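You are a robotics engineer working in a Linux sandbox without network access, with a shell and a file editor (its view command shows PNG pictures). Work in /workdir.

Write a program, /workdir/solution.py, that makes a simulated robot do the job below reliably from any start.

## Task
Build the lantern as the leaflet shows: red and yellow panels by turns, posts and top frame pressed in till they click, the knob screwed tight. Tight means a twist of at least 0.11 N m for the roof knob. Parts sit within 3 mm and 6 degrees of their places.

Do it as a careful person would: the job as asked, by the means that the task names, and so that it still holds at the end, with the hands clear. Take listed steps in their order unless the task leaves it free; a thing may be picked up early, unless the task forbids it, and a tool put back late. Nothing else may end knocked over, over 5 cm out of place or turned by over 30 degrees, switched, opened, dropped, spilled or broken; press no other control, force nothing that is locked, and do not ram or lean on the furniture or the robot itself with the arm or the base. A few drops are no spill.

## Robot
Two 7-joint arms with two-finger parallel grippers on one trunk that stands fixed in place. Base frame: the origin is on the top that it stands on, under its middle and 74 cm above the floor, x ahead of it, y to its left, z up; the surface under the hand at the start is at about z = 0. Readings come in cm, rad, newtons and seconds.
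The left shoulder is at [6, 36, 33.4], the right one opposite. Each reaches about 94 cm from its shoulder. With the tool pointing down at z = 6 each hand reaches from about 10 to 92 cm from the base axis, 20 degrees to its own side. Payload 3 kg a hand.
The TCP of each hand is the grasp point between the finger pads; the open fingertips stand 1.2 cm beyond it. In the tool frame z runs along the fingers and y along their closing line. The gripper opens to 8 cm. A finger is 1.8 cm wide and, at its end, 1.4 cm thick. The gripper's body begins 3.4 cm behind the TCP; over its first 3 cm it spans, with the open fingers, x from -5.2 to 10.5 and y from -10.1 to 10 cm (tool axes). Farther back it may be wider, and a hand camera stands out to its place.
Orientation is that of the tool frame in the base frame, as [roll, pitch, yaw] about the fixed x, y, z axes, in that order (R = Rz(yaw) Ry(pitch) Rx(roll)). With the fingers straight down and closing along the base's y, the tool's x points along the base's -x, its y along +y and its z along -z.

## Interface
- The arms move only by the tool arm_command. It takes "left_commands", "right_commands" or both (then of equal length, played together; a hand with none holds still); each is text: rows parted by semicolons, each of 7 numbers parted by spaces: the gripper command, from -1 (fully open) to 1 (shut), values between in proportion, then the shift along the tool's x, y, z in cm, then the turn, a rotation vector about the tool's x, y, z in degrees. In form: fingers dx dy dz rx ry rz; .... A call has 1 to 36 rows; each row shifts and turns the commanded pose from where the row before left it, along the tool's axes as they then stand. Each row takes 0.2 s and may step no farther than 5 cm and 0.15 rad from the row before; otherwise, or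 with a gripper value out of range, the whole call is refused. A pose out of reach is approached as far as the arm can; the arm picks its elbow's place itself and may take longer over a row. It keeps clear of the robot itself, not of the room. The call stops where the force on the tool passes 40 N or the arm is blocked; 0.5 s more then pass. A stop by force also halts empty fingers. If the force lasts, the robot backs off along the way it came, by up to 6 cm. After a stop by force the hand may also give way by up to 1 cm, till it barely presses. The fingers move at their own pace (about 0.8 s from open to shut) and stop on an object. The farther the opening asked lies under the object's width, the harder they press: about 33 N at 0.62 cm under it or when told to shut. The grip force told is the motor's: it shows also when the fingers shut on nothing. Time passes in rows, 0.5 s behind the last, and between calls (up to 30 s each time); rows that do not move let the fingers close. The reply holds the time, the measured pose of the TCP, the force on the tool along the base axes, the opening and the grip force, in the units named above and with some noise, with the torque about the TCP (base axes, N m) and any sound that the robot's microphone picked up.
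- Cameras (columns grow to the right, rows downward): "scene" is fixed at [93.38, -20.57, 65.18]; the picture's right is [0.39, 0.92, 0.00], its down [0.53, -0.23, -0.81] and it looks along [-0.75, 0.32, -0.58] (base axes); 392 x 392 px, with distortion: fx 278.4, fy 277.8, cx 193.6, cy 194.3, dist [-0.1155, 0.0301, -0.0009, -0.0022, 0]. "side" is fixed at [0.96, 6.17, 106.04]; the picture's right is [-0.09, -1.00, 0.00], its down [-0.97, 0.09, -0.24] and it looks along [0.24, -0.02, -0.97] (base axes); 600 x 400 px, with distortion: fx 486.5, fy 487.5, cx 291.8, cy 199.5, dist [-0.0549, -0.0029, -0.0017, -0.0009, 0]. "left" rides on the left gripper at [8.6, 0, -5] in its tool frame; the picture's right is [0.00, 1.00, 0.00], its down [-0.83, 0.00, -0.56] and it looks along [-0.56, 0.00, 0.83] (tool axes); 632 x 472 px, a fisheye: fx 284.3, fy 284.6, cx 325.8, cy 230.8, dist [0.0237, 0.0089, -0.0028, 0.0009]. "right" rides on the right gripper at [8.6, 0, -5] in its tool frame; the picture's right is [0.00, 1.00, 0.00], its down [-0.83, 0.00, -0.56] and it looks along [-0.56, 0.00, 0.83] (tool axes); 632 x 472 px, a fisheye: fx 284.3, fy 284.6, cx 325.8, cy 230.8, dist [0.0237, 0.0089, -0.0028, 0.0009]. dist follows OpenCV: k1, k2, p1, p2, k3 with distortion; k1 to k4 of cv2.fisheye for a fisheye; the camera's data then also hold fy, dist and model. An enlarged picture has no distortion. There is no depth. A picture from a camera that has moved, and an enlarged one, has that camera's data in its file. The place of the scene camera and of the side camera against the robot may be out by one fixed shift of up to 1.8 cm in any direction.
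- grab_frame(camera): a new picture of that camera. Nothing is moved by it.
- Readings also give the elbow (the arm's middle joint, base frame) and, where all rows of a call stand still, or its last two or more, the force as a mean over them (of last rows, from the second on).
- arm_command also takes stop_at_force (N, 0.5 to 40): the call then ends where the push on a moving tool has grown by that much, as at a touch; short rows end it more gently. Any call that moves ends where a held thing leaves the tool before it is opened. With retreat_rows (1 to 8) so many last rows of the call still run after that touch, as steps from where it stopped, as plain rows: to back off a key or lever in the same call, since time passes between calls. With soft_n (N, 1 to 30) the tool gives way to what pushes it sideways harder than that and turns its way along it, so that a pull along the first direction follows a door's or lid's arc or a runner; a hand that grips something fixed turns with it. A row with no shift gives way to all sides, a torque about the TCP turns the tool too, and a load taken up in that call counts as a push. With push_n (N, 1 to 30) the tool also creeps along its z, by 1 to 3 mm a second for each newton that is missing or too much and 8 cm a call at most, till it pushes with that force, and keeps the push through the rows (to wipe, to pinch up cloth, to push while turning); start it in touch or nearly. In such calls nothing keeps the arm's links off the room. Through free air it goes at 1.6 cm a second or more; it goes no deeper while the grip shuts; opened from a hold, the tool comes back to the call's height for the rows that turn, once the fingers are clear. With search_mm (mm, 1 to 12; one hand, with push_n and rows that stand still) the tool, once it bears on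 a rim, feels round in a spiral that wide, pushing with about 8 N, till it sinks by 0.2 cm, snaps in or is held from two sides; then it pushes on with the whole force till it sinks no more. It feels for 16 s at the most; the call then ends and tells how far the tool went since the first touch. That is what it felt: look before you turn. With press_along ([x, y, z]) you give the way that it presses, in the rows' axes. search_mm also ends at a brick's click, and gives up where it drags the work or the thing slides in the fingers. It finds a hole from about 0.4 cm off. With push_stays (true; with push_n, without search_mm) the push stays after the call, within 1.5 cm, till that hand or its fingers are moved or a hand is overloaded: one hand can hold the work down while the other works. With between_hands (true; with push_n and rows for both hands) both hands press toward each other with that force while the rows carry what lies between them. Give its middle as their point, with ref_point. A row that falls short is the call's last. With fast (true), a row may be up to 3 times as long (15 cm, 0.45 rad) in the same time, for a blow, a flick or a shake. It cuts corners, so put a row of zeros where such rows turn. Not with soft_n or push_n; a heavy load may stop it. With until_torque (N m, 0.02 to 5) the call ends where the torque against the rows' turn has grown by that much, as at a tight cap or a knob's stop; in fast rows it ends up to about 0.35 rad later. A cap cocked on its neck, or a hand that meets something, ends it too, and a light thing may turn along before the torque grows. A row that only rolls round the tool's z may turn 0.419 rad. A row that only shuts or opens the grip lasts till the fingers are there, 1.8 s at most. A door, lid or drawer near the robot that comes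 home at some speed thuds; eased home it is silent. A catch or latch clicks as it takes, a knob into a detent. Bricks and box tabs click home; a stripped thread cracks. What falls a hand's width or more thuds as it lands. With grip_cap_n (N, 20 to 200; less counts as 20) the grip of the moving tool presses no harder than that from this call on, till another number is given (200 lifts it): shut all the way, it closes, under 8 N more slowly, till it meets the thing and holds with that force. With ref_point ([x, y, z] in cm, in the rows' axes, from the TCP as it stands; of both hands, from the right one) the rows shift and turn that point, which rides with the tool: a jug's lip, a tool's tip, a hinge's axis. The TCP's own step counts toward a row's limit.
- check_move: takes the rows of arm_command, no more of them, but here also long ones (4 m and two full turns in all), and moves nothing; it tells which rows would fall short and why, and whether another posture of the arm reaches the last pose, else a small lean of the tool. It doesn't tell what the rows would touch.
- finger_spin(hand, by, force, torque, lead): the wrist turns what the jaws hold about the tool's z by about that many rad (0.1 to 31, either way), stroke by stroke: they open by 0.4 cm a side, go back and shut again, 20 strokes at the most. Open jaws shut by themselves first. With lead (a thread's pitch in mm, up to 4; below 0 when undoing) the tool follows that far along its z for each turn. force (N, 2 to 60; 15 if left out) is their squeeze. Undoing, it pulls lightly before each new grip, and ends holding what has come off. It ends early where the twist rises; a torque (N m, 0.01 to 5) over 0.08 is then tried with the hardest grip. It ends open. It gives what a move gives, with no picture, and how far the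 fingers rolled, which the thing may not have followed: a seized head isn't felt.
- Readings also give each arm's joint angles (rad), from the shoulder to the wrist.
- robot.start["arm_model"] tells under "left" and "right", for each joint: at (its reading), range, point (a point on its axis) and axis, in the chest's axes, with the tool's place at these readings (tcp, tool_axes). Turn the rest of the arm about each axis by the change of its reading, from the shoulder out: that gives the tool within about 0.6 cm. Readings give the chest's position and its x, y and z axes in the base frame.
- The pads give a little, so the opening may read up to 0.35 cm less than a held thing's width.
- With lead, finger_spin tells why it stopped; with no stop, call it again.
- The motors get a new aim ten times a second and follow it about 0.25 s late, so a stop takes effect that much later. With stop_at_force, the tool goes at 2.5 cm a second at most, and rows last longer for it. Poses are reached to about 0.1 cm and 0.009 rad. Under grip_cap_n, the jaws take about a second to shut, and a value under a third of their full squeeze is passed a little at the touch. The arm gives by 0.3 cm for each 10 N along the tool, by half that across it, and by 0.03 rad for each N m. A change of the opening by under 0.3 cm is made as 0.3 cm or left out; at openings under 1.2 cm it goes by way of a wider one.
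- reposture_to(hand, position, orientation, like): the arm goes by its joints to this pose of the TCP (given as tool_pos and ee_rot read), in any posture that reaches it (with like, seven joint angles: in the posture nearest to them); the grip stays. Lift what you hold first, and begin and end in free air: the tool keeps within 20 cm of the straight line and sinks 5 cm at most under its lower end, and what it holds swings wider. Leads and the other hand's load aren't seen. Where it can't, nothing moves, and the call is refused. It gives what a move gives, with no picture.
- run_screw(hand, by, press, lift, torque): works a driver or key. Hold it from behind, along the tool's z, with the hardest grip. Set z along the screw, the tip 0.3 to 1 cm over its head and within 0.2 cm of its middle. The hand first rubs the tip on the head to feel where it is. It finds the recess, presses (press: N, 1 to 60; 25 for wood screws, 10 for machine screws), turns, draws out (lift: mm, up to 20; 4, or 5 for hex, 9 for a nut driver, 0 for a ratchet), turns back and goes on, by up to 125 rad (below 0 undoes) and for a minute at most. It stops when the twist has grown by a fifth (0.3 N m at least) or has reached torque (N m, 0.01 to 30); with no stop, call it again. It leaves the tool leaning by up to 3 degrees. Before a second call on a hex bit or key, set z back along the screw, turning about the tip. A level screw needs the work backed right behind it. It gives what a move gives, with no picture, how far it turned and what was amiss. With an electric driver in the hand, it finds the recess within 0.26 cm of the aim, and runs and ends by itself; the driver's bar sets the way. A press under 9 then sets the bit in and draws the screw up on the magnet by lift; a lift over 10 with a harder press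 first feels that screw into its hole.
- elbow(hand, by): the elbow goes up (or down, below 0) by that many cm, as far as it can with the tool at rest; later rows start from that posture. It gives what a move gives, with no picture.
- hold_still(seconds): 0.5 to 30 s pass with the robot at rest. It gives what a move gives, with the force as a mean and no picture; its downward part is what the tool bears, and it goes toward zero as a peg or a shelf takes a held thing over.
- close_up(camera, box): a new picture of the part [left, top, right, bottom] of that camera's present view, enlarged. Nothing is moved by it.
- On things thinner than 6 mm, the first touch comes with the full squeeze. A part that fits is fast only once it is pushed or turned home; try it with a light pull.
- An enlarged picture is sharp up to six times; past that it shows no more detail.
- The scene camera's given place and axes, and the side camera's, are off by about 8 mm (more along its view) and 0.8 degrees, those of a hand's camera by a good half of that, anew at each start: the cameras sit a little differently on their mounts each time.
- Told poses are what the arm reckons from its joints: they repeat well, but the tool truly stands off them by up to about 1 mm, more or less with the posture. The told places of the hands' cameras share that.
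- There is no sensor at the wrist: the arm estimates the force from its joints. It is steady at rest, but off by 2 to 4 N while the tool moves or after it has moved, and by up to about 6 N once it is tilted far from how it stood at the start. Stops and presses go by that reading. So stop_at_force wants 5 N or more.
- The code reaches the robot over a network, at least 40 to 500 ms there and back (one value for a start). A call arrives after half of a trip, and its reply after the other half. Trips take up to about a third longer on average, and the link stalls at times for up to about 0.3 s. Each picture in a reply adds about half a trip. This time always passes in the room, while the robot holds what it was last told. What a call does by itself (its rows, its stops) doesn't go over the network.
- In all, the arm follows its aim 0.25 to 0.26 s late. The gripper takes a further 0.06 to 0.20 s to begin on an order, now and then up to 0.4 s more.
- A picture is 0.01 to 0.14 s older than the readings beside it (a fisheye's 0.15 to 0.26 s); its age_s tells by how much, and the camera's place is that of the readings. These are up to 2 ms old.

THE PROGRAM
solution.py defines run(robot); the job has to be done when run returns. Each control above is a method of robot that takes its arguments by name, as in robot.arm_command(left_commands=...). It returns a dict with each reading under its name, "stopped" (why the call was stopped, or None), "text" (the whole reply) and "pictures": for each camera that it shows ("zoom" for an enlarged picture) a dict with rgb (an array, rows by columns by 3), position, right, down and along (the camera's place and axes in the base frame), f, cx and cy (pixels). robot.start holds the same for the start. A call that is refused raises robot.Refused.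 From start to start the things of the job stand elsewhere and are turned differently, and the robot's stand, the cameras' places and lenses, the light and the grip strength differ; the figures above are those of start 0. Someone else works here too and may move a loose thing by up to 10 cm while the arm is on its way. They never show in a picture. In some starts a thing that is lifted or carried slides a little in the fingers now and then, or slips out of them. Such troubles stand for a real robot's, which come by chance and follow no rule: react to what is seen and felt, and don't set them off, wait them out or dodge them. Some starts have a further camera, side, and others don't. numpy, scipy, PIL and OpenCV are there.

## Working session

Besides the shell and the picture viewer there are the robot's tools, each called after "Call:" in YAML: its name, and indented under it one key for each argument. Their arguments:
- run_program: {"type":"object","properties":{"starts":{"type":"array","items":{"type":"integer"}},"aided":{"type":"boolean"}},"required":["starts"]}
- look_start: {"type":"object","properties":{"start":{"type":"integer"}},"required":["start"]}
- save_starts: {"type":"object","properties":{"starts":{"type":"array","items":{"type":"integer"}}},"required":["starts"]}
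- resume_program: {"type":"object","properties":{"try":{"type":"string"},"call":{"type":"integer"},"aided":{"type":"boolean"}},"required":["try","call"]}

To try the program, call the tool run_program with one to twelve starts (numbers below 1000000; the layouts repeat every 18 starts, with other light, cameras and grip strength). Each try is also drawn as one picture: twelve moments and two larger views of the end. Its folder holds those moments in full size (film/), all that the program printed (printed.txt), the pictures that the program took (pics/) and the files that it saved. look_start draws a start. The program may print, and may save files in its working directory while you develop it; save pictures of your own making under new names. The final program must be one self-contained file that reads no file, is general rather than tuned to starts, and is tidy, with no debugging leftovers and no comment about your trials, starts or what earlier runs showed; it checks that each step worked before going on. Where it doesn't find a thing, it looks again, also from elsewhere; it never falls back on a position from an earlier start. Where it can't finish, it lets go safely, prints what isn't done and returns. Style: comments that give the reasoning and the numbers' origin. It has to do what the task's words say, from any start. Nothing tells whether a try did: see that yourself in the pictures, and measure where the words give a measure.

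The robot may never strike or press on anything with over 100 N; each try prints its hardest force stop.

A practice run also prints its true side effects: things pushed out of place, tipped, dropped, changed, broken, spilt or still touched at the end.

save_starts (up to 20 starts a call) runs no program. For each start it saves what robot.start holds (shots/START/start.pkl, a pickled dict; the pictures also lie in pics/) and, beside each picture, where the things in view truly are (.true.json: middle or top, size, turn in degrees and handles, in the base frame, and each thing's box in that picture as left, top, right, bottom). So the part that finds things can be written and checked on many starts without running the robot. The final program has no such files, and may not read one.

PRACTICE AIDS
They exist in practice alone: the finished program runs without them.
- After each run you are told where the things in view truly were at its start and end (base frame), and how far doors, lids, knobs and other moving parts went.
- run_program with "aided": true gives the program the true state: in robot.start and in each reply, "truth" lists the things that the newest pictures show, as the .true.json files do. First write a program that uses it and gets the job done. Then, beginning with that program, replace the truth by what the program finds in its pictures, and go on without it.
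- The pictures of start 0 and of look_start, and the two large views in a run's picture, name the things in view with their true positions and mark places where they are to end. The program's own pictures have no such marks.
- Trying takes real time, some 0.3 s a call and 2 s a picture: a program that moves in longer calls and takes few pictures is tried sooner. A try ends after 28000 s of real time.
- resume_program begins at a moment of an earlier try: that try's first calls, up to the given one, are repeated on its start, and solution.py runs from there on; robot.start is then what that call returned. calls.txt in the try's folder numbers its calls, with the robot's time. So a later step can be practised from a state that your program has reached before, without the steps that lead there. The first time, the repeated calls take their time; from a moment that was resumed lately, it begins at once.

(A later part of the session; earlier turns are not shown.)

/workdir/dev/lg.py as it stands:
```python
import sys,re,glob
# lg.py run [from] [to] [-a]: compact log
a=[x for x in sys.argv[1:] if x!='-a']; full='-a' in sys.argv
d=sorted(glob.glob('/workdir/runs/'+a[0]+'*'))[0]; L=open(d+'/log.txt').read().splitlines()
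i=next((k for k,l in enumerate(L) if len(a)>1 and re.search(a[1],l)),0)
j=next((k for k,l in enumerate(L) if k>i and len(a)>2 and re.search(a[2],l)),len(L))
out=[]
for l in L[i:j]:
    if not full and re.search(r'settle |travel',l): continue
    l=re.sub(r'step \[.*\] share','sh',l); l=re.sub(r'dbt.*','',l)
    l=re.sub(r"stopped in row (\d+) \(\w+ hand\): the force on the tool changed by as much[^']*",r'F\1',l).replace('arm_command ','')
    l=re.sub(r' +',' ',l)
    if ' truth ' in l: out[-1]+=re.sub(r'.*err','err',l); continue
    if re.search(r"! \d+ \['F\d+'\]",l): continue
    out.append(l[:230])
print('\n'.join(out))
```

```bash
cd /workdir; sed -n 301,600p src/7_job*; cat src/0_dev.txt; cat dev/harness.txt; cat /tmp/h1.py
```

```text
        arm.follow([backed(tool, LOOK_DISTANCE), backed(tool, 4.5)], stop_at_force=12)
        arm.settle(backed(tool, 4.5), 0.08)
        arm.follow([tool], stop_at_force=12)
        if length(arm.pose[:3, 3] - tool[:3, 3]) > 0.35:
            raise Setback(f"the hand met something on its way to the {kind.name}")
        arm.settle(tool, 0.08)
        if lowest(way.tool[None], way.opening)[0] < self.table.floor(way.tool[None, :3, 3])[0] + 0.05:
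            arm.follow([raised(tool, -0.4)], stop_at_force=6)       # a flat part needs all the hold there is
        off = (inverse(arm.pose) @ tool)[:3, 3] * [1, 0, 1]
        arm.set_width(0)
        note("gripped", kind.name, arm.width, off)  #DEV
        if not max(0.12, way.width - 0.45) < arm.width < way.width + 0.5:
            arm.set_width(way.opening)
            thing.fell_at(thing.middle)
            raise Setback(f"the {kind.name} wasn't caught")
        thing.pose = tool @ way.hold
        self.held = way._replace(hold=shift(*off) @ way.hold)

    def check_hold(self, thing):
        """Raises a setback if the part has slipped out. It is then sought under the hand."""
        way, kind = self.held, thing.kind
        if way.arm.width < 0.5 * way.width:
            self.held, way.arm.fingers = None, -1.0
            thing.fell_at(Thing(kind, way.arm.pose @ way.hold).middle)
            raise Setback(f"the {kind.name} slipped out")

    def carry(self, thing, goal):
        arm = self.held.arm
        try:
            if length(arm.pose[:2, 3] - goal[:2, 3]) < 5 and length(step_between(arm.pose, goal)[3:]) < 0.15:
                arm.follow([raised(arm.pose, goal[2, 3] - arm.pose[2, 3]), goal])
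            else:
                self.planner.travel(arm, goal, (thing, self.held))
            arm.rest()
        finally:
            self.check_hold(thing)

    def aim(self, thing, doubtful=False):
        """Hovers by the goal, and measures both the part in the fingers and the lantern."""
        arm, kind, lantern = self.held.arm, thing.kind, self.table.lantern
        for attempt in range(3):
            way = self.held
            hover = raised(way.goal, kind.fitting.hover) @ inverse(way.hold)
            if way.seat is not None and kind in (FRAME, ROOF):
                # These hide the lantern under them, so it is sighted past their side.
                hover = self.planner.aside(arm, raised(hover, 2), (15 + 2 * attempt) * hover[:3, 1], thing)
            elif way.seat is not None and way.width < 0.5:
                # A panel's dark foot shows against the table, but not against the slot and the posts.
                hover = shift(*4 * unit((way.goal - lantern.pose)[:3, 3] * [1, 1, 0])) @ hover
            self.carry(thing, hover)
            self.held = way = way._replace(hold=self.eyes.sight_hold(arm, thing, way.hold, doubtful))
            self.check_hold(thing)
            if way.seat is None:
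                return
            self.eyes.sight_lantern(arm, thing, moved_balls(arm.pose @ way.hold, kind.spheres))
            self.held = way._replace(goal=lantern.pose @ way.seat)
            if lantern.known:
                return
        raise Setback("the lantern can't be made out")

    def lower(self, thing, dither):
        """Lowers the part by feel and presses it home; returns whether it got there."""
        way, fitting, clicks = self.held, thing.kind.fitting, self.link.clicks
        arm, tool = way.arm, shift(*dither) @ way.goal @ inverse(way.hold)
        depth = fitting.depth if way.seat is not None else 1.6 * self.table.is_stand(thing.kind, way.goal)

        def above():
            self.check_hold(thing)
            return arm.pose[2, 3] - tool[2, 3]

        def home():
            return self.link.clicks > clicks if fitting.clicks and way.seat is not None else abs(above()) < min(0.3, 0.6 * fitting.depth)

        if length(arm.pose[:2, 3] - tool[:2, 3]) > 1.5:
            arm.follow([raised(tool, above())])
        if fitting.hover > depth + 3:
            arm.settle(raised(tool, fitting.hover - 0.5), 0.05)
        if not arm.follow([raised(tool, depth + 0.4)], stop_at_force=8):
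            arm.settle(raised(tool, depth + 0.4))
            arm.follow([raised(tool, -0.8)], stop_at_force=8)
        note(" touch", above(), step_between(tool, arm.pose)[:2], arm.reading("contact_force"))  #DEV
        if not home() and -0.3 < above() < depth - 0.12:
            # It has found the chamfer, so a firm push can only bring it home.
            arm.follow([raised(arm.pose, -above() - 1.5)], stop_at_force=fitting.force)
            arm.rest()
            note(" pressed", above(), step_between(tool, arm.pose)[:2], arm.reading("contact_force"), self.link.clicks)  #DEV
        return home()

    def put(self, thing, seats):
        """Brings the held part to its goal and lets go. After two misses it aims a little aside, by
        about the width of the chamfers, each time another way."""
        arm, kind = self.held.arm, thing.kind
        for misses, dither in enumerate([np.zeros(3), np.zeros(3), *circle(0.13, 0, 4, 45)]):
            self.aim(thing, doubtful=misses % 2 == 1)
            if not self.planner.still_fits(thing, self.held):
                self.held = self.planner.choose_again(thing, self.held, seats) or self.held
                self.aim(thing)
            if self.lower(thing, dither):
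                break
        else:
            raise Setback(f"the {kind.name} doesn't go in")
        way, tool = self.held, arm.pose
        if kind is KNOB and way.seat is not None:
            way = self.screw(way)
        thing.pose = way.goal
        self.let_go(way)
        if way.seat is None:
            thing.known = self.table.racked(thing)
            thing.set_down += 1
        else:
            if not kind.fitting.clicks and kind is not KNOB:
                self.verify(thing, way, tool)
            self.table.things.remove(thing)
            self.table.lantern.kind = Lantern((*self.table.lantern.kind.parts, (kind, way.seat)))

    def let_go(self, way):
        arm, self.held = way.arm, None
        if way.width < 0.5:
            # A panel tips over against its slot's wall from 1.6 degrees on. Jaws that open by only
            # 0.16 cm a side keep it under that till it has come to rest.
            arm.set_width(0.62)
            self.link.call("hold_still", seconds=1)
            arm.follow([raised(arm.pose, height) for height in np.arange(0.5, 3.1, 0.5)])
        else:
            arm.set_width(min(OPEN, way.width + 2 * FINGER_ROOM))
            arm.follow([raised(arm.pose, 3)], stop_at_force=12)
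        arm.fingers = -1.0 if way.width > 2 else arm.fingers
        arm.follow([raised(arm.pose, LOOK_DISTANCE - 3)])

    def verify(self, thing, way, tool):
        """Looks whether a part that doesn't click sits in its place. A panel that leans is taken
        again with the tool pose it went in with, which sets it upright."""
        arm, panel, missed = way.arm, way.width < 0.5, 0
        for _ in range(5):
            arm.fingers, look = -1.0, raised(tool, LOOK_DISTANCE)
            if panel or missed:
                arm.follow([self.planner.aside(arm, look, (5 + 2 * missed) * look[:3, 1], thing)])
            arm.rest()
            pose = self.eyes.sight_seated(arm, thing)
            if pose is None:
                missed += 1
                if missed == 3:
                    # It was felt to go home, so it counts as out only if it shows somewhere else.
                    thing.known = False
                    if self.eyes.locate(thing) and length(thing.middle - Thing(thing.kind, way.goal).middle) > 1.5:
                        raise Setback(f"the {thing.kind.name} hasn't stayed in its place")
                    return
            elif panel and angle_between(pose[:3, 2], UP) > 2:
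                note("  LEANS")  #DEV
                arm.fingers = 1 - 2.4 / 4       # its top may be 0.7 cm aside
                arm.follow([look])
                arm.settle(raised(tool, 4))
                if not arm.follow([tool], stop_at_force=8):
                    arm.set_width(0)
                self.let_go(way)
            else:
                return

    def screw(self, way):
        """Turns the knob down its thread, stroke by stroke; returns the way with its new seat.

        The hand pushes down as it turns, or the whole lantern would turn along from 0.15 N m on.
        The torque reading is noisy and now and then ends a stroke for nothing, so the knob counts
        as home only when two more strokes meet the same twist at once."""
        arm, turned, firm = way.arm, 0.0, 0
        axis, height = shift(*(arm.pose @ way.hold)[:2, 3]), arm.pose[2, 3]

        def stroke(degrees, **options):
            room, local = arm.roll_room(), inverse(axis) @ arm.pose
            stopped = arm.follow([axis @ turn("z", -angle) @ local for angle in np.arange(0, min(room, degrees), 7)],
                                 push_n=10, **options)
            note(" stroke", room, room - arm.roll_room(), turned, stopped and stopped[:18], describe(arm.pose), arm.reading("wrist_torque"), arm.reading("contact_force"), arm.width, [(o["centre"], o["yaw"]) for o in arm.link.readings.get("truth", []) if "base" in o["name"]])  #DEV
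            return room - arm.roll_room(), stopped

        def regrip():
            # Once the push is off, the hand sinks, so it is brought back to the knob's height.
            arm.set_width(way.width + 0.8)
            arm.roll(arm.roll_room() - STROKE)
            sunk = THREAD_DEPTH * min(1.0, turned / THREAD_TURN)
            tool = axis @ shift(0, 0, height - sunk) @ downward(heading(-arm.pose[:3, 0]))
            arm.follow([raised(tool, 1.0), tool])
            arm.settle(tool, 0.06)
            arm.set_width(0)
            note(" regrip", describe(arm.pose), arm.width)  #DEV
            if abs(arm.width - way.width) > 0.3:
                raise Unfinished("the knob isn't between the fingers")

        for _ in range(30):
            gained, stopped = stroke(STROKE, until_torque=TWIST)
            turned += gained
            firm = firm + 1 if stopped and gained < 12 else int(bool(stopped))
            if firm >= 3 and turned > 0.7 * THREAD_TURN:
                break
            regrip()
        else:
            raise Unfinished("the knob doesn't get tight")
        # A last pull, which needs no sensing: squeezing with 20 N, the jaws slip at about 0.29 N m.
        stroke(25, grip_cap_n=20)
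        seat = raised(way.seat, -THREAD_DEPTH)
        return way._replace(seat=seat, goal=self.table.lantern.pose @ seat)

    def put_back(self, thing):
        """Frees the hand by the one way that is sure to be open: back to where the part came from."""
        self.held = self.held._replace(goal=thing.pose, seat=None)
        try:
            self.put(thing, [])
        except Setback as setback:
            if self.held:
                raise Unfinished(str(setback))

    def move(self, thing, seats):
        """Moves the thing into one of the seats, or else to a place that allows a better grip.
        Returns False if there is no way to take it."""
        way = None
        try:
            for stray in (self.table.lantern, thing):
                if not stray.known and not self.eyes.locate(stray):
                    raise Unfinished(f"the {stray.kind.name} can't be found")
            way = self.planner.choose(thing, seats)
            if way is None:
                thing.known = False
                return False
            self.pick(thing, way)
            self.put(thing, seats)
        except Setback as setback:
            print(f"Trying again: {setback}.")
            note("SETBACK", setback)  #DEV
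            if self.held:
                self.put_back(thing)
            if way:
                thing.failed.append((way.arm, way.tool))
            thing.known = False
        return True

    def install(self, kind, seats):
        """Puts one more part of this kind into one of the seats."""
        free = [seat for seat in seats if not self.table.lantern.kind.has(kind, seat)]
        for _ in range(14):
            # Taking the farthest first frees the racks' far places for those that need a new grip.
            thing = max(self.table.of(kind), key=lambda t: (not self.table.racked(t) or t.set_down > 0, t.pose[0, 3]))
            note("=====", kind.name, describe(thing.pose), self.link.readings["clock"], "call", self.link.count); checkpoint(self)  #DEV
            if not self.move(thing, free):
                neighbour = self.planner.in_the_way(thing)
                note("in the way", neighbour and neighbour.kind.name, neighbour and describe(neighbour.pose))  #DEV
                if neighbour:
                    self.move(neighbour, [])
            if thing not in self.table.things:
                return
        raise Unfinished(f"the {kind.name} couldn't be put in")

    def survey(self):
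        for _ in range(4):
            try:
                return self.eyes.survey()
            except Setback as setback:
                print(f"Looking again: {setback}.")
                note("SETBACK", setback)  #DEV
        raise Unfinished("the parts can't be made out")

    def missing(self):
        """The names of the parts that aren't in yet."""
        built = self.table.lantern.kind if self.table.lantern else Lantern()
        return [kind.name for kind, seats in STEPS for seat in seats if not built.has(kind, seat)]

    def finish(self):
        """Sets down whatever is still held, by feel, and takes both hands away."""
        if self.held:
            arm = self.held.arm
            arm.follow([raised(arm.pose, -arm.pose[2, 3])], stop_at_force=6)
            self.let_go(self.held)
        try:
            self.planner.use(None)
        except Setback as setback:
            print(f"The hands stay where they are: {setback}.")


def run(robot):
    builder = Builder(robot)
    try:
        builder.survey()
        for kind, seats in STEPS:
            for _ in seats:
                builder.install(kind, seats)
        print("The lantern is built.")
    except Unfinished as reason:
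        print(f"Stopped, as {reason}. Not put in: {', '.join(builder.missing())}.")
    builder.finish()

import pickle as _pickle, time as _time
_LOG = open("log.txt", "w"); _T0 = _time.time(); _N = [0]; _FITS = []
np.set_printoptions(precision=3, suppress=True, linewidth=200)
def note(*a):
    print("%4.0f" % (_time.time() - _T0), *[round(float(v), 3) if isinstance(v, (float, np.floating)) else v for v in a], file=_LOG, flush=True)
def describe(p):
    t = angle_between(p[:3, 2], UP)
    if t > 80 and p[2, 2] < 0.1 and abs(np.linalg.det(p[:3, :3])) > 0:
        return "(%.2f %.2f %.2f t%.1f h%.0f y%.0f)" % (*p[:3, 3], 180 - t, heading(-p[:3, 2]), heading(np.cross(p[:3, 1], UP)))
    return "(%.2f %.2f %.2f T%.1f y%.1f)" % (*p[:3, 3], t, heading(p[:3, 0]))
def overlay(kind, prior, pose, fit, views, sigma, spheres, tag=""):
    _N[0] += 1
    note("  fit#%d" % _N[0], kind.name, tag, describe(pose), "step", fit.step[:3].round(2), np.degrees(fit.step[3:6]).round(1), "share %.2f n%d" % (fit.share, fit.count), "dbt", fit.doubt[:3].round(2))
    ims = []
    for v in views:
        im = v.picture["rgb"].copy()
        e = kind.outline(apply(inverse(pose), v.eye[None])[0]); P = apply(pose, e.points)
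        for p, h in zip(v.project(P), hidden(v.eye, P, np.vstack([spheres, v.blockers]))):
            if abs(p).max() < 3000: cv2.circle(im, tuple(int(a) for a in p * 16), 14, (255, 0, 255) if h else (0, 255, 0), -1, cv2.LINE_AA, 4)
        ims.append(im)
    cv2.imwrite("fit%03d.jpg" % _N[0], np.hstack(ims)[..., ::-1], [cv2.IMWRITE_JPEG_QUALITY, 85])
    _FITS.append(dict(n=_N[0], kind=kind.name, tag=tag, prior=prior, pose=pose, sigma=sigma, spheres=spheres.astype(np.float32),
                      parts=[(k.name, s) for k, s in getattr(kind, "parts", [])],
                      views=[dict(number=v.number, pose=v.pose, told=v.told, blockers=v.blockers.astype(np.float32), truth=v.truth, tool=v.tool, meta={k: x for k, x in v.picture.items() if k != "rgb"}) for v in views]))
    _pickle.dump(_FITS[-1], open("fit%03d.pkl" % _N[0], "wb"))
    t = views[-1].truth
    if t and tag == "" and kind.name == "lantern": note("      lean", [(o["name"][:4], o["tilt"]) for o in t if "panel" in o["name"] and length(np.array(o["centre"][:2]) - pose[:2, 3]) < 7], [(o["centre"], o["yaw"]) for o in t if "base" in o["name"]])
    if t and kind.name != "lantern":
        m = apply(pose, np.array([[0, 0, {"post": 6.05, "candle": 3.5, "candle holder": 1.4, "base": 1.2, "roof": 2.3, "knob": 1.9, "top frame": 3.4}.get(kind.name, 5.5)]]))[0]
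        b = min(t, key=lambda o: length(np.array(o["centre"]) - m))
        note("      truth", b["name"], "err", (m - b["centre"]).round(2), "tilt", b["tilt"], "yaw", b["yaw"])
def checkpoint(b):
    t = b.table
    _pickle.dump(dict(things=[(x.kind.name, x.pose.tolist(), bool(x.known), x.set_down) for x in t.things], parts=[(k.name, p.tolist()) for k, p in t.lantern.kind.parts],
                      stands={k.name: np.array(v).tolist() for k, v in t.stands.items()}, arms=[(a.mount.tolist(), a.table.tolist(), a.fingers, a in b.planner.busy) for a in b.arms],
                      readings={k: np.array(v).tolist() for k, v in b.link.readings.items() if k.startswith(("left_", "right_", "clock"))}, count=b.link.count), open("cp%04d.pkl" % b.link.count, "wb"))

_BASES = {0: [31.3, 5.1], 1: [41.2, 0.1], 2: [36.3, 0.5], 3: [33.5, -0.4], 4: [39.3, -10.6], 5: [38.5, -10.5], 6: [35.8, 0.6], 7: [33.1, -4.9], 8: [33.8, 6.5], 9: [27.5, 5.7], 10: [30.5, 4.4], 11: [36.5, 5.5], 12: [32.5, -0.9], 13: [39.4, -6.1], 14: [35.4, -10.0], 15: [36.5, -4.8], 16: [39.0, 0.0], 17: [27.8, -5.6]}
def _layout(robot):
    base = [o for o in robot.start["truth"] if "base" in o["name"]][0]["centre"]
    return min(_BASES, key=lambda l: length(np.array(base[:2]) - _BASES[l]))
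_PLAN, _DROPPED = [], []
_travel = Planner.travel
def _dropping(self, arm, goal, load=None):
    if load and _PLAN and _PLAN[0][0] is load[0].kind and load[0] not in _DROPPED and load[1].seat is not None:
        _, part = _PLAN.pop(0); _DROPPED.append(load[0])
        if isinstance(part, tuple):
            note("FAKE MOVE", part)
            lantern = self.table.lantern; lantern.pose = shift(*part) @ lantern.pose
            _BUILDER[0].held = _BUILDER[0].held._replace(goal=lantern.pose @ load[1].seat)
            return _travel(self, arm, shift(*part) @ goal, load)
        poses = subdivided([arm.pose, *self.route(arm, goal, load)], 3, 7)
        if part > 0:
            arm.follow(list(poses[1:int(part * (len(poses) - 1)) + 1]))
            note("FORCED DROP", load[0].kind.name, describe(arm.pose @ load[1].hold))
            arm.set_width(min(8, load[1].width + 1.2)); arm.rest(); arm.set_width(0)
    _travel(self, arm, goal, load)
Planner.travel = _dropping
_BUILDER = []
_whole = run
def _drops(robot, plan, kinds):
    _PLAN[:] = plan
    b = Builder(robot); _BUILDER.append(b)
    try:
        b.survey()
        for kind in kinds:
            b.install(kind, dict(STEPS)[kind])
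    except Unfinished as reason:
        print("Stopped", reason); note("STOPPED", reason)
    b.finish()

_BASES = {0: [31.3, 5.1], 1: [41.2, 0.1], 2: [36.3, 0.5], 3: [33.5, -0.4], 4: [39.3, -10.6], 5: [38.5, -10.5], 6: [35.8, 0.6], 7: [33.1, -4.9], 8: [33.8, 6.5], 9: [27.5, 5.7], 10: [30.5, 4.4], 11: [36.5, 5.5], 12: [32.5, -0.9], 13: [39.4, -6.1], 14: [35.4, -10.0], 15: [36.5, -4.8], 16: [39.0, 0.0], 17: [27.8, -5.6]}
def _layout(robot):
    base = [o for o in robot.start["truth"] if "base" in o["name"]][0]["centre"]
    return min(_BASES, key=lambda l: length(np.array(base[:2]) - _BASES[l]))
_PLAN, _DROPPED = [], []
_travel = Planner.travel
def _dropping(self, arm, goal, load=None):
    if load and _PLAN and _PLAN[0][0] is load[0].kind and load[0] not in _DROPPED and load[1].seat is not None:
        _, part = _PLAN.pop(0); _DROPPED.append(load[0])
        if isinstance(part, tuple):
            note("FAKE MOVE", part)
            lantern = self.table.lantern; lantern.pose = shift(*part) @ lantern.pose
            _BUILDER[0].held = _BUILDER[0].held._replace(goal=lantern.pose @ load[1].seat)
            return _travel(self, arm, shift(*part) @ goal, load)
        poses = subdivided([arm.pose, *self.route(arm, goal, load)], 3, 7)
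        if part > 0:
            arm.follow(list(poses[1:int(part * (len(poses) - 1)) + 1]))
            note("FORCED DROP", load[0].kind.name, describe(arm.pose @ load[1].hold))
            arm.set_width(min(8, load[1].width + 1.2)); arm.rest(); arm.set_width(0)
    _travel(self, arm, goal, load)
Planner.travel = _dropping
_BUILDER = []
_whole = run
def _drops(robot, plan, kinds):
    _PLAN[:] = plan
    b = Builder(robot); _BUILDER.append(b)
    try:
        b.survey()
        for kind in kinds:
            b.install(kind, dict(STEPS)[kind])
    except Unfinished as reason:
        print("Stopped", reason); note("STOPPED", reason)
    b.finish()
def _probe(robot, task):
    b = Builder(robot)
    arm, other = b.arms[::(1, -1)[task]]
    for a in b.arms: a.follow([raised(a.pose, max(0, 37 - a.pose[2, 3]))])
    other.reposture(shift(14, 76 * other.side, 38) @ downward(80 * other.side))
    arm.reposture(shift(42, 8, 34) @ downward(-40 * arm.side))
    note(task, arm.name, arm.reading("joint angles"), other.reading("joint angles"))
    out = []
    sets = [(0, 0, r) for r in range(0, 360, 30)] + [(l, h, r) for l in (20, 40, 60) for h in (60, 90, 120, 150, 180) for r in range(0, 360, 45)] + [(80, h, 0) for h in (60, 90, 120, 150, 180)]
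    for lean, h, roll in sets:
        R = downward(h + 180, lean) @ turn("z", roll)
        z = max(2.5, 0.2 - lowest(R[None], 8)[0])
        if z > 8: continue
        res = []
        for start in ((2.0, 11.0), (13.0, 14.0)):
            a, e = np.array([*start, z]), np.array([0.1, 24.0, z])
            n = int(length(e - a))
            line = [shift(*(a + (e - a) * k / n)) @ R for k in range(0, n + 1)]
            way = [*arm.swing(arm.pose, shift(34, 8, 22) @ R, arm.reading("joint angles")[6]), shift(*a[:2] + (8, 0), z + 6) @ R]
            ok = arm.reaches(way + line); t = arm.link.readings["text"]
            out.append((lean, h, roll, z, start, len(way), line, t))
            res.append(t[26:150])
        note(lean, h, roll, round(z, 1), len(way), res)
        _pickle.dump(out, open("probe.pkl", "wb"))
def run(robot):
    l = _layout(robot); note("layout", l)
    if l in (1, 2): _probe(robot, l - 1)
    elif l == 4: _drops(robot, [(HOLDER, 0.6), (CANDLE, 0.6), (POST, 0.5), (POST, (5, -4, 0))], [HOLDER, CANDLE, POST, POST])
    elif l == 5: _drops(robot, [(RED, 0.45), (YELLOW, 0.55), (RED, 0.7), (YELLOW, 0.3)], [RED, YELLOW, RED, YELLOW])
    elif l == 15: _drops(robot, [(POST, 0.3), (POST, 0.7), (POST, 0.9), (POST, 1.0)], [POST] * 4)
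    else: _whole(robot)
```

```bash
cd /workdir; ls runs/ | tail -15; for s in 43 48 49; do echo == $s; cat runs/034_start$s/printed.txt | head -20; grep -E "stroke|regrip" runs/034_start$s/log.txt | cut -c1-230 | tail -14; done
```

```text
032_start71
033_start1
033_start2
033_start3
033_start4
034_start37
034_start38
034_start40
034_start41
034_start43
034_start44
034_start46
034_start48
034_start49
034_start51
== 43
Trying again: the candle holder slipped out.
Trying again: the hand met something on its way to the red panel.
Trying again: the knob doesn't go in.
Trying again: the knob isn't where it was.
The lantern is built.
2343  stroke 232.212 88.121 1722.598 stopped in row 16  (33.25 -4.77 19.91 t0.4 h-83 y110) [ 0.   -0.01 -0.15] [-0.6 -1.4  2.3] 2.47 [([33.3, -4.8, 1.2], -88.0)]
2349  regrip (33.18 -4.87 19.82 t0.2 h-177 y-156) 2.51
2359  stroke 235.593 84.168 1810.719 stopped in row 15  (33.21 -4.76 19.76 t0.2 h-73 y118) [ 0.02 -0.21 -0.14] [-1.1 -0.2  2.1] 2.49 [([33.3, -4.8, 1.2], -88.0)]
2363  regrip (33.14 -4.88 19.91 t0.2 h-127 y-155) 2.47
2381  stroke 236.509 224.829 1894.886 stopped in row 34  (33.41 -4.86 19.85 t0.1 h138 y-25) [ 0.03 -0.36 -0.23] [-1.8  0.   2.6] 2.47 [([33.3, -4.8, 1.2], -88.0)]
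2385  regrip (33.17 -4.86 19.80 t0.2 h-68 y-158) 2.53
2387  stroke 233.301 2.979 2119.715 stopped in row 3 ( (33.20 -4.86 19.79 t0.2 h-133 y-161) [ 0.06 -0.05 -0.34] [-0.8  0.2  2.2] 2.53 [([33.3, -4.8, 1.2], -88.0)]
2389  regrip (33.20 -4.86 19.83 t0.2 h-131 y-153) 2.53
2392  stroke 238.228 20.054 2122.694 stopped in row 6 ( (33.28 -4.82 19.77 t0.1 h-84 y-174) [ 0.19 -0.16 -0.29] [-0.9 -0.7  2.9] 2.49 [([33.3, -4.8, 1.2], -88.0)]
2395  regrip (33.14 -4.89 19.85 t0.2 h-63 y-153) 2.53
2397  stroke 238.4 1.776 2142.748 stopped in row 3 ( (33.20 -4.87 19.81 t0.1 h-171 y-155) [ 0.   -0.32 -0.2 ] [-0.7  0.2  1.6] 2.55 [([33.3, -4.8, 1.2], -88.0)]
2401  regrip (33.18 -4.88 19.82 t0.2 h-131 y-153) 2.53
2402  stroke 238.114 3.037 2144.524 stopped in row 3 ( (33.24 -4.85 19.80 t0.3 h-151 y-156) [-0.03 -0.26 -0.2 ] [-0.1 -0.3  2.6] 2.55 [([33.3, -4.8, 1.2], -87.0)]
2404  stroke 235.077 20.054 2147.56 None (33.29 -4.83 19.65 t0.3 h166 y-177) [0.15 0.04 0.14] [-0.4 -1.5  5.6] 2.53 [([33.3, -4.8, 1.2], -87.0)]
== 48
The lantern is built.
1702  stroke 238.114 15.126 2270.918 stopped in row 4 ( (32.41 -1.09 19.51 t0.2 h23 y2) [ 0.25  0.5  -0.3 ] [1.8 0.2 0.9] 2.48 [([32.4, -1.1, 1.2], -84.0)]
1708  regrip (32.42 -1.07 19.61 t0.1 h33 y17) 2.56
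1711  stroke 237.827 14.61 2286.044 stopped in row 4 ( (32.44 -1.08 19.46 t0.1 h40 y2) [ 0.05  0.21 -0.35] [-1.3  1.4  2.1] 2.48 [([32.3, -1.1, 1.2], -84.0)]
1719  regrip (32.43 -1.05 19.62 t0.5 h170 y17) 2.56
1724  stroke 238.687 13.694 2300.655 stopped in row 5 ( (32.42 -1.12 19.47 t0.2 h-166 y3) [ 0.11  0.28 -0.22] [0.5 1.4 0.6] 2.48 [([32.3, -1.1, 1.2], -82.0)]
1732  regrip (32.39 -1.10 19.62 t0.2 h-142 y16) 2.56
1738  stroke 237.713 16.387 2314.348 stopped in row 5 ( (32.33 -1.15 19.44 t0.1 h-164 y-1) [-0.02  0.22 -0.2 ] [-0.2  0.6  2.1] 2.48 [([32.3, -1.2, 1.2], -79.0)]
1746  regrip (32.38 -1.12 19.60 t0.2 h169 y17) 2.52
1752  stroke 238.343 17.704 2330.735 stopped in row 5 ( (32.38 -1.17 19.45 t0.0 h89 y-1) [ 0.02  0.32 -0.43] [1.4 0.8 1.8] 2.48 [([32.3, -1.2, 1.2], -79.0)]
1758  regrip (32.41 -1.11 19.67 t0.1 h-147 y16) 2.52
1761  stroke 237.942 3.61 2348.439 stopped in row 3 ( (32.41 -1.12 19.58 t0.1 h-156 y13) [ 0.09  0.13 -0.31] [-0.9  1.5  0. ] 2.56 [([32.3, -1.2, 1.2], -78.0)]
1765  regrip (32.42 -1.11 19.58 t0.1 h180 y16) 2.52
1769  stroke 237.942 6.016 2352.049 stopped in row 4 ( (32.43 -1.11 19.46 t0.1 h-158 y10) [ 0.06  0.34 -0.24] [0.9 1.  0.2] 2.48 [([32.2, -1.2, 1.2], -77.0)]
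1775  stroke 231.926 19.939 2358.065 None (32.51 -1.19 19.48 t0.0 h80 y-10) [-0.04  0.41  0.01] [-0.9  2.8  8.4] 2.56 [([32.3, -1.1, 1.2], -77.0)]
== 49
Trying again: the candle isn't where it was.
The lantern is built.
1569  stroke 236.911 229.584 1263.372 None (39.38 -6.04 19.78 t0.1 h-173 y-32) [ 0.09  0.3  -0.04] [-0.3 -1.5 10.1] 2.5 [([39.4, -6.0, 1.2], -90.0)]
1577  regrip (39.22 -6.06 19.86 t0.2 h171 y-161) 2.52
1594  stroke 236.681 229.355 1492.956 None (39.47 -6.09 19.77 t0.0 h58 y-32) [0.05 0.19 0.02] [ 0.6 -2.9  9.1] 2.52 [([39.4, -6.0, 1.2], -90.0)]
1602  regrip (39.31 -6.01 19.76 t0.5 h46 y-161) 2.55
1626  stroke 237.197 230.386 1722.311 None (39.39 -6.02 19.65 t0.9 h-178 y-32) [-0.13  0.17 -0.01] [ 0.2 -0.2  9.9] 2.55 [([39.4, -6.0, 1.2], -90.0)]
1635  regrip (39.30 -6.05 19.70 t0.2 h-169 y-160) 2.52
1658  stroke 237.885 216.807 1952.697 stopped in row 34  (39.39 -6.00 19.60 t0.0 h72 y-18) [0.11 0.34 0.04] [ 3.  -1.3  1.8] 2.5 [([39.4, -6.0, 1.2], -90.0)]
1665  regrip (39.34 -6.03 19.60 t0.4 h164 y-161) 2.52
1669  stroke 237.312 28.19 2169.505 stopped in row 6 ( (39.40 -6.01 19.50 t0.3 h154 y171) [0.09 0.17 0.17] [-0.2 -1.4  1.4] 2.5 [([39.4, -6.0, 1.2], -90.0)]
1676  regrip (39.27 -6.05 19.61 t0.2 h172 y-160) 2.5
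1678  stroke 238.4 0.401 2197.694 stopped in row 3 ( (39.29 -6.02 19.59 t0.4 h-173 y-160) [-0.12  0.22  0.22] [0.7 0.8 2.2] 2.5 [([39.4, -6.0, 1.2], -89.0)]
1682  regrip (39.28 -6.06 19.61 t0.2 h81 y-160) 2.5
1685  stroke 238.286 0.172 2198.095 stopped in row 3 ( (39.30 -6.05 19.60 t0.1 h59 y-160) [0.11 0.1  0.04] [ 1.3 -0.7  1.1] 2.5 [([39.4, -6.0, 1.2], -89.0)]
1688  stroke 238.114 20.684 2198.267 None (39.32 -6.04 19.45 t0.1 h16 y179) [0.05 0.05 0.15] [-0.1 -0.9  7.2] 2.55 [([39.4, -6.0, 1.2], -89.0)]
```

```bash
cd /workdir; python3 dev/lg.py 034_start43 "===== knob" | cut -c1-200 | head -120
```

```text
1297 ===== knob (12.60 -23.41 1.28 t90.0 h149 y-31) 1344.7 call 798
1312 inspect knob (13.00 -22.59 1.28 t90.0 h127 y-53) 0.668
1315 twisted [ 0.086 0.325 1.035 2.091 -0.077 0.744 -0.963]
1318 UNTWIST left (42.00 -18.01 39.98 t0.2 h-92 y-64) [ 0.948 0.288 0.042 1.511 -0.014 1.346 -0.131]
1324 inspect knob (13.39 -23.93 0.00 T0.0 y-13.3) 0.706
1326 fit#111 knob framed (13.38 -24.04 0.03 T0.1 y-15.1) sh 0.20 n17 err [-14.62 -15.94 -5.37] tilt 0 yaw -12.0
1326 fit#112 knob framed (14.67 -24.18 1.29 t90.1 h1 y-179) sh 0.22 n30 err [-15.23 -16.11 -6.01] tilt 0 yaw -12.0
1326 fit#113 knob framed (14.63 -24.26 1.19 T84.0 y-117.8) sh 0.19 n24 err [-15.25 -16.03 -5.91] tilt 0 yaw -12.0
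1326 fit#114 knob framed (13.09 -23.33 2.53 t63.7 h136 y-160) sh 0.48 n71 err [-13.69 -16.42 -5.61] tilt 0 yaw -12.0
1326 identify knob (13.09 -23.33 2.53 t63.7 h136 y-160) 0.477 0.728 #114
1331 twisted [ 0.326 -0.972 -0.88 2.436 -0.693 1.484 0.59 ]
1334 UNTWIST left (42.02 64.04 40.00 t0.1 h8 y47) [-0.646 -0.318 -0.014 2.236 -0.005 1.227 0.164]
1339 inspect knob (14.98 -24.53 1.28 t90.0 h-8 y172) 0.667
1341 fit#115 knob framed (13.65 -24.15 -0.03 T0.1 y-9.1) sh 0.27 n39 err [-14.35 -16.05 -5.43] tilt 0 yaw -12.0
1341 fit#116 knob framed (14.58 -24.30 1.27 t90.0 h-13 y167) sh 0.19 n35 err [-15.27 -15.77 -6.03] tilt 0 yaw -12.0
1341 fit#117 knob framed (14.08 -24.52 -0.13 T23.7 y-10.6) sh 0.25 n40 err [-14.49 -15.9 -5.69] tilt 0 yaw -12.0
1342 fit#118 knob framed (12.90 -23.26 2.11 t74.4 h138 y129) sh 0.45 n94 err [-13.73 -16.38 -5.7 ] tilt 0 yaw -12.0
1342 identify knob (12.90 -23.26 2.11 t74.4 h138 y129) 0.448 0.672 #118
1342 twisted [-0.911 0.37 0.698 2.524 0.147 1.408 0.311]
1346 UNTWIST right (41.97 -33.69 40.02 t0.2 h27 y5) [ 0.042 -0.627 0.019 2.489 0.01 1.283 -0.033]
1363 search knob (13.47 -23.97 0.00 T0.0 y-6.8) 0.639
1376 inspect knob (13.06 -22.66 1.28 t90.0 h127 y-53) 0.674
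1386 inspect knob (13.41 -23.94 0.00 T0.0 y-11.6) 0.697
1387 fit#119 knob framed (13.37 -24.06 0.04 T0.1 y-12.7) sh 0.30 n26 err [-14.63 -15.96 -5.36] tilt 0 yaw -12.0
1387 fit#120 knob framed (14.66 -24.22 1.30 t90.1 h0 y-180) sh 0.21 n29 err [-15.24 -16.13 -6. ] tilt 0 yaw -12.0
1387 fit#121 knob framed (13.52 -23.91 0.40 T4.3 y-13.5) sh 0.28 n26 err [-14.61 -15.88 -5.01] tilt 0 yaw -12.0
1388 fit#122 knob framed (12.85 -24.04 0.43 T55.2 y95.0) sh 0.35 n47 err [-13.64 -16.35 -5.78] tilt 0 yaw -12.0
1388 identify knob (13.37 -24.06 0.04 T0.1 y-12.7) 0.302 0.689 #122
1393 twisted [ 0.105 -0.785 -0.754 2.456 -0.517 1.347 0.428]
1395 UNTWIST left (42.01 63.95 40.03 t0.3 h-63 y47) [-0.641 -0.321 -0.016 2.238 -0.01 1.225 0.168]
1400 inspect knob (14.97 -24.57 1.28 t90.0 h-10 y170) 0.679
1401 fit#123 knob framed (13.67 -24.17 -0.01 T0.0 y-14.1) sh 0.23 n33 err [-14.33 -16.07 -5.41] tilt 0 yaw -12.0
1401 fit#124 knob framed (14.65 -24.19 1.32 t90.1 h-3 y177) sh 0.18 n35 err [-15.25 -16. -5.98] tilt 0 yaw -12.0
1401 fit#125 knob framed (14.02 -24.51 -0.14 T22.3 y-13.0) sh 0.30 n50 err [-14.49 -15.9 -5.68] tilt 0 yaw -12.0
1402 fit#126 knob framed (12.72 -23.37 1.50 t85.9 h142 y143) sh 0.85 n171 err [-13.79 -16.44 -5.94] tilt 0 yaw -12.0
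1402 identify knob (12.72 -23.37 1.50 t85.9 h142 y143) 0.851 0.625 #126
1407 WAY 28.6 left (14.21 -24.54 1.86 t20.4 h41 y-128) -> (35.24 25.44 2.23 t25.0 h-30 y-30) False 3.8
1413 fit#127 knob (12.72 -23.33 1.49 t86.0 h141 y143) sh 0.67 n40 err [-13.8 -16.43 -5.94] tilt 0 yaw -12.0
1418 gripped knob 3.76 [ 0.008 -0. -0.013]
1428 fit#128 knob framed (33.90 24.04 3.98 t89.3 h-121 y59) sh 0.70 n44 err [ 2.17 24.47 -3.34] tilt 0 yaw -146.0
1459 twisted [ 0.18 -0.846 -0.801 2.445 -0.572 1.395 0.476]
1463 UNTWIST right (42.03 -63.93 39.96 t0.1 h43 y-47) [-0.637 -0.321 -0.021 2.239 -0.009 1.223 0.168]
1463 fit#129 knob framed (33.90 24.04 3.98 t89.3 h-121 y59) sh 0.43 n45 err [ 2.17 24.47 -3.34] tilt 0 yaw -146.0
1463 fit#130 knob framed (33.82 24.11 3.96 t87.9 h-124 y54) sh 0.52 n54 err [ 2.17 24.49 -3.41] tilt 0 yaw -146.0
1463 fit#131 knob framed (34.02 23.95 3.67 t89.3 h-121 y59) sh 0.36 n36 err [ 2.29 24.38 -3.65] tilt 0 yaw -146.0
1465 touch 1.394 [0.039 0.031] [ 1.7 0.1 -1. ]
1469 fit#132 knob framed (33.98 24.03 4.38 t89.9 h-121 y59) sh 0.90 n57 err [ 2.25 24.47 -2.92] tilt 0 yaw -146.0
1502 fit#133 knob framed (33.99 24.03 4.38 t89.9 h-121 y59) sh 0.50 n57 err [ 2.26 24.47 -2.93] tilt 0 yaw -146.0
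1502 fit#134 knob framed (34.00 24.03 4.35 t89.7 h-121 y59) sh 0.51 n56 err [ 2.28 24.46 -2.96] tilt 0 yaw -146.0
1502 fit#135 knob framed (34.04 24.00 4.27 t89.9 h-121 y59) sh 0.50 n54 err [ 2.31 24.44 -3.03] tilt 0 yaw -146.0
1505 touch 1.316 [-0.025 -0.049] [ 2.7 -0.1 -0.3]
1509 fit#136 knob framed (34.02 24.01 4.36 t89.7 h-120 y60) sh 0.94 n59 err [ 2.27 24.45 -2.95] tilt 0 yaw -146.0
1511 touch 1.267 [-0.044 -0.036] [ 1.6 -1.2 0.2]
1515 fit#137 knob framed (33.98 24.07 4.33 t89.6 h-120 y60) sh 0.89 n56 err [ 2.22 24.52 -2.98] tilt 0 yaw -146.0
1546 fit#138 knob framed (33.99 24.07 4.32 t89.6 h-120 y60) sh 0.48 n56 err [ 2.23 24.52 -3. ] tilt 0 yaw -146.0
1546 fit#139 knob framed (34.00 24.07 4.29 t89.5 h-120 y60) sh 0.50 n56 err [ 2.24 24.52 -3.02] tilt 0 yaw -146.0
1546 fit#140 knob framed (34.02 24.06 4.24 t89.3 h-120 y59) sh 0.48 n55 err [ 2.27 24.5 -3.08] tilt 0 yaw -146.0
1548 touch 1.286 [0.036 0.019] [1.6 0.5 2.8]
1553 fit#141 knob framed (33.97 23.95 4.32 t89.8 h-120 y60) sh 0.89 n56 err [ 2.22 24.4 -2.99] tilt 0 yaw -146.0
1555 touch 1.239 [0.046 0.007] [ 3. -0.5 1.8]
1559 fit#142 knob framed (34.01 23.97 4.42 t89.8 h-120 y60) sh 0.92 n58 err [ 2.26 24.42 -2.89] tilt 0 yaw -146.0
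1590 fit#143 knob framed (34.01 23.97 4.41 t89.8 h-120 y60) sh 0.50 n57 err [ 2.26 24.42 -2.89] tilt 0 yaw -146.0
1590 fit#144 knob framed (34.02 23.97 4.39 t89.8 h-120 y60) sh 0.49 n56 err [ 2.27 24.42 -2.91] tilt 0 yaw -146.0
1590 fit#145 knob framed (34.09 23.93 4.30 t90.1 h-119 y61) sh 0.49 n55 err [ 2.32 24.39 -2.99] tilt 0 yaw -146.0
1592 touch 1.256 [-0.008 0.036] [ 1.4 -1.4 1.8]
1592 SETBACK the knob doesn't go in
1604 fit#146 knob framed (12.50 -23.18 3.80 t86.0 h141 y-39) sh 0.81 n50 err [-14.03 -16.28 -3.64] tilt 0 yaw -12.0
1610 touch -0.092 [ 0.052 -0.005] [ 2.5 -0.5 1.1]
1613 ===== knob (12.72 -23.33 1.49 t86.0 h141 y-39) 1674.0 call 973
1615 twisted [ 0.429 0.253 0.648 2.028 0.25 0.864 -1.257]
1618 UNTWIST left (41.99 -17.98 39.98 t0.1 h77 y-64) [ 0.951 0.284 0.038 1.517 -0.009 1.339 -0.129]
1624 inspect knob (13.19 -25.86 1.28 t90.0 h-102 y78) 0.66
1634 inspect knob (13.18 -24.17 0.00 T0.0 y-11.8) 0.719
1635 fit#147 knob framed (13.18 -24.30 0.03 T0.1 y-9.0) sh 0.29 n23 err [-14.83 -16.19 -5.37] tilt 0 yaw -12.0
1635 fit#148 knob framed (13.35 -25.31 1.26 t90.0 h-85 y95) sh 0.19 n27 err [-14.83 -15.32 -6.04] tilt 0 yaw -12.0
1635 fit#149 knob framed (13.30 -24.22 0.45 T5.4 y-10.3) sh 0.27 n25 err [-14.88 -16.14 -4.96] tilt 0 yaw -12.0
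1636 fit#150 knob framed (12.43 -24.06 0.74 T66.0 y-40.3) sh 0.40 n56 err [-13.92 -16.49 -5.79] tilt 0 yaw -12.0
1636 identify knob (12.43 -24.06 0.74 T66.0 y-40.3) 0.4 0.72 #150
1642 twisted [ 0.335 -0.99 -0.876 2.435 -0.702 1.497 0.597]
1644 UNTWIST left (41.99 63.95 40.03 t0.2 h-125 y47) [-0.637 -0.323 -0.021 2.241 -0.007 1.222 0.168]
1648 inspect knob (13.19 -24.17 0.00 T0.0 y-12.4) 0.667
1650 fit#151 knob framed (13.41 -24.42 -0.01 T0.1 y-10.6) sh 0.22 n31 err [-14.59 -16.32 -5.41] tilt 0 yaw -12.0
1650 fit#152 knob framed (14.12 -25.47 1.27 t89.9 h-59 y121) sh 0.17 n34 err [-14.87 -15.75 -6.03] tilt 0 yaw -12.0
1650 fit#153 knob framed (13.65 -24.61 -0.02 T18.1 y-8.9) sh 0.33 n54 err [-14.75 -16.08 -5.51] tilt 0 yaw -12.0
1651 fit#154 knob framed (12.54 -23.76 2.09 t73.2 h146 y153) sh 0.53 n113 err [-13.95 -16.67 -5.76] tilt 0 yaw -12.0
1651 identify knob (12.54 -23.76 2.09 t73.2 h146 y153) 0.533 0.63 #154
1652 twisted [-1.073 0.442 0.833 2.524 0.065 1.395 0.379]
1656 UNTWIST right (42.02 -34.12 40.05 t0.3 h46 y4) [ 0.047 -0.625 0.005 2.487 0. 1.283 -0.017]
1659 way? 29.3 right (14.15 -24.46 2.04 t56.8 h-4 y-4) -> (36.87 -53.93 2.11 t30.0 h-30 y150) False right hand would fall short: row 9 (row 9: the arm would meet the robot's body; short by 4.2 cm and 
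1666 way? 31.3 left (14.15 -24.46 2.04 t56.8 h-4 y-4) -> (33.87 24.07 2.71 t30.0 h-30 y150) False left hand would fall short: row 8 (row 8: the arm would meet the robot's body; short by 5.0 cm and 0.0
1670 way? 40.6 left (14.05 -24.77 2.65 t25.9 h18 y-124) -> (35.44 24.99 2.63 t25.0 h-30 y-30) False left hand would fall short: row 10 (row 10: the arm would meet the robot's body; short by 0.6 cm and
1674 way? 41.4 right (13.72 -24.43 2.61 t49.0 h13 y1) -> (37.90 -54.79 2.15 t30.0 h-30 y-30) False right hand would fall short: row 7 (row 7: the arm would meet the robot's body; short by 4.4 cm and 0
1679 way? 41.6 left (14.15 -24.46 2.64 t39.7 h19 y1) -> (35.23 22.97 2.89 t20.0 h-30 y-30) False left hand would fall short: row 8 (row 8: the arm would meet the robot's body; short by 4.5 cm and 0.0 
1682 way? 42.6 right (14.15 -24.46 2.64 t39.7 h19 y1) -> (38.23 -55.03 2.29 t20.0 h-30 y-30) False right hand would fall short: row 7 (row 7: the arm would meet the robot's body; short by 4.1 cm and 0
1683 WAY 43.1 left (14.12 -24.62 2.84 t34.0 h45 y-109) -> (35.52 24.88 2.76 t15.0 h-30 y-30) False 3.8
1691 fit#155 knob (12.50 -23.79 2.09 t73.1 h146 y153) sh 0.28 n19 err [-13.99 -16.7 -5.76] tilt 0 yaw -12.0
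1691 SETBACK the knob isn't where it was
1691 ===== knob (12.54 -23.76 2.09 t73.2 h146 y153) 1752.4 call 1040
1698 inspect knob (13.08 -24.12 0.00 T0.0 y-12.5) 0.69
1709 inspect knob (13.17 -24.19 0.00 T0.0 y-9.8) 0.714
1710 fit#156 knob framed (13.36 -24.36 0.01 T0.1 y-10.1) sh 0.30 n25 err [-14.64 -16.25 -5.39] tilt 0 yaw -12.0
1710 fit#157 knob framed (14.45 -24.31 1.28 t90.0 h5 y-175) sh 0.22 n30 err [-15.44 -16.38 -6.01] tilt 0 yaw -12.0
1711 fit#158 knob framed (13.54 -24.45 0.00 T14.0 y-5.4) sh 0.33 n30 err [-14.81 -16.06 -5.45] tilt 0 yaw -12.0
1711 fit#159 knob framed (12.51 -24.15 0.54 T60.9 y154.3) sh 0.43 n61 err [-13.9 -16.51 -5.84] tilt 0 yaw -12.0
1711 identify knob (12.51 -24.15 0.54 T60.9 y154.3) 0.433 0.748 #159
1717 twisted [ 0.183 -0.838 -0.805 2.447 -0.572 1.384 0.476]
1719 UNTWIST left (42.02 63.96 39.98 t0.2 h-111 y47) [-0.642 -0.321 -0.016 2.241 -0.009 1.22 0.173]
1725 inspect knob (13.17 -24.18 0.00 T0.0 y-10.2) 0.663
1726 fit#160 knob framed (13.41 -24.37 -0.01 T0.0 y-18.0) sh 0.27 n37 err [-14.59 -16.26 -5.41] tilt 0 yaw -12.0
1727 fit#161 knob framed (14.75 -24.57 1.28 t90.0 h-10 y170) sh 0.16 n29 err [-15.12 -16.15 -6.02] tilt 0 yaw -12.0
1727 fit#162 knob framed (13.64 -24.48 -0.12 T15.7 y-8.3) sh 0.21 n34 err [-14.79 -16.09 -5.59] tilt 0 yaw -12.0
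1727 fit#163 knob framed (12.45 -24.04 0.71 T64.9 y145.1) sh 0.40 n73 err [-13.91 -16.47 -5.78] tilt 0 yaw -12.0
1727 identify knob (12.45 -24.04 0.71 T64.9 y145.1) 0.401 0.679 #163
1745 search knob (13.27 -24.16 0.00 T0.0 y-5.5) 0.639
1759 inspect knob (13.15 -24.20 0.00 T0.0 y-11.4) 0.671
1770 inspect knob (13.14 -24.18 0.00 T0.0 y-10.3) 0.714
1772 fit#164 knob framed (13.12 -24.28 0.03 T0.1 y-12.3) sh 0.28 n22 err [-14.88 -16.18 -5.37] tilt 0 yaw -12.0
1772 fit#165 knob framed (13.61 -25.37 1.26 t90.0 h-83 y97) sh 0.23 n30 err [-14.6 -15.38 -6.04] tilt 0 yaw -12.0
1772 fit#166 knob framed (13.13 -25.23 0.52 T67.5 y110.3) sh 0.28 n34 err [-14.82 -15.37 -6.05] tilt 0 yaw -12.0
1772 fit#167 knob framed (12.55 -24.23 0.53 T58.1 y60.3) sh 0.37 n54 err [-13.87 -16.49 -5.77] tilt 0 yaw -12.0
```

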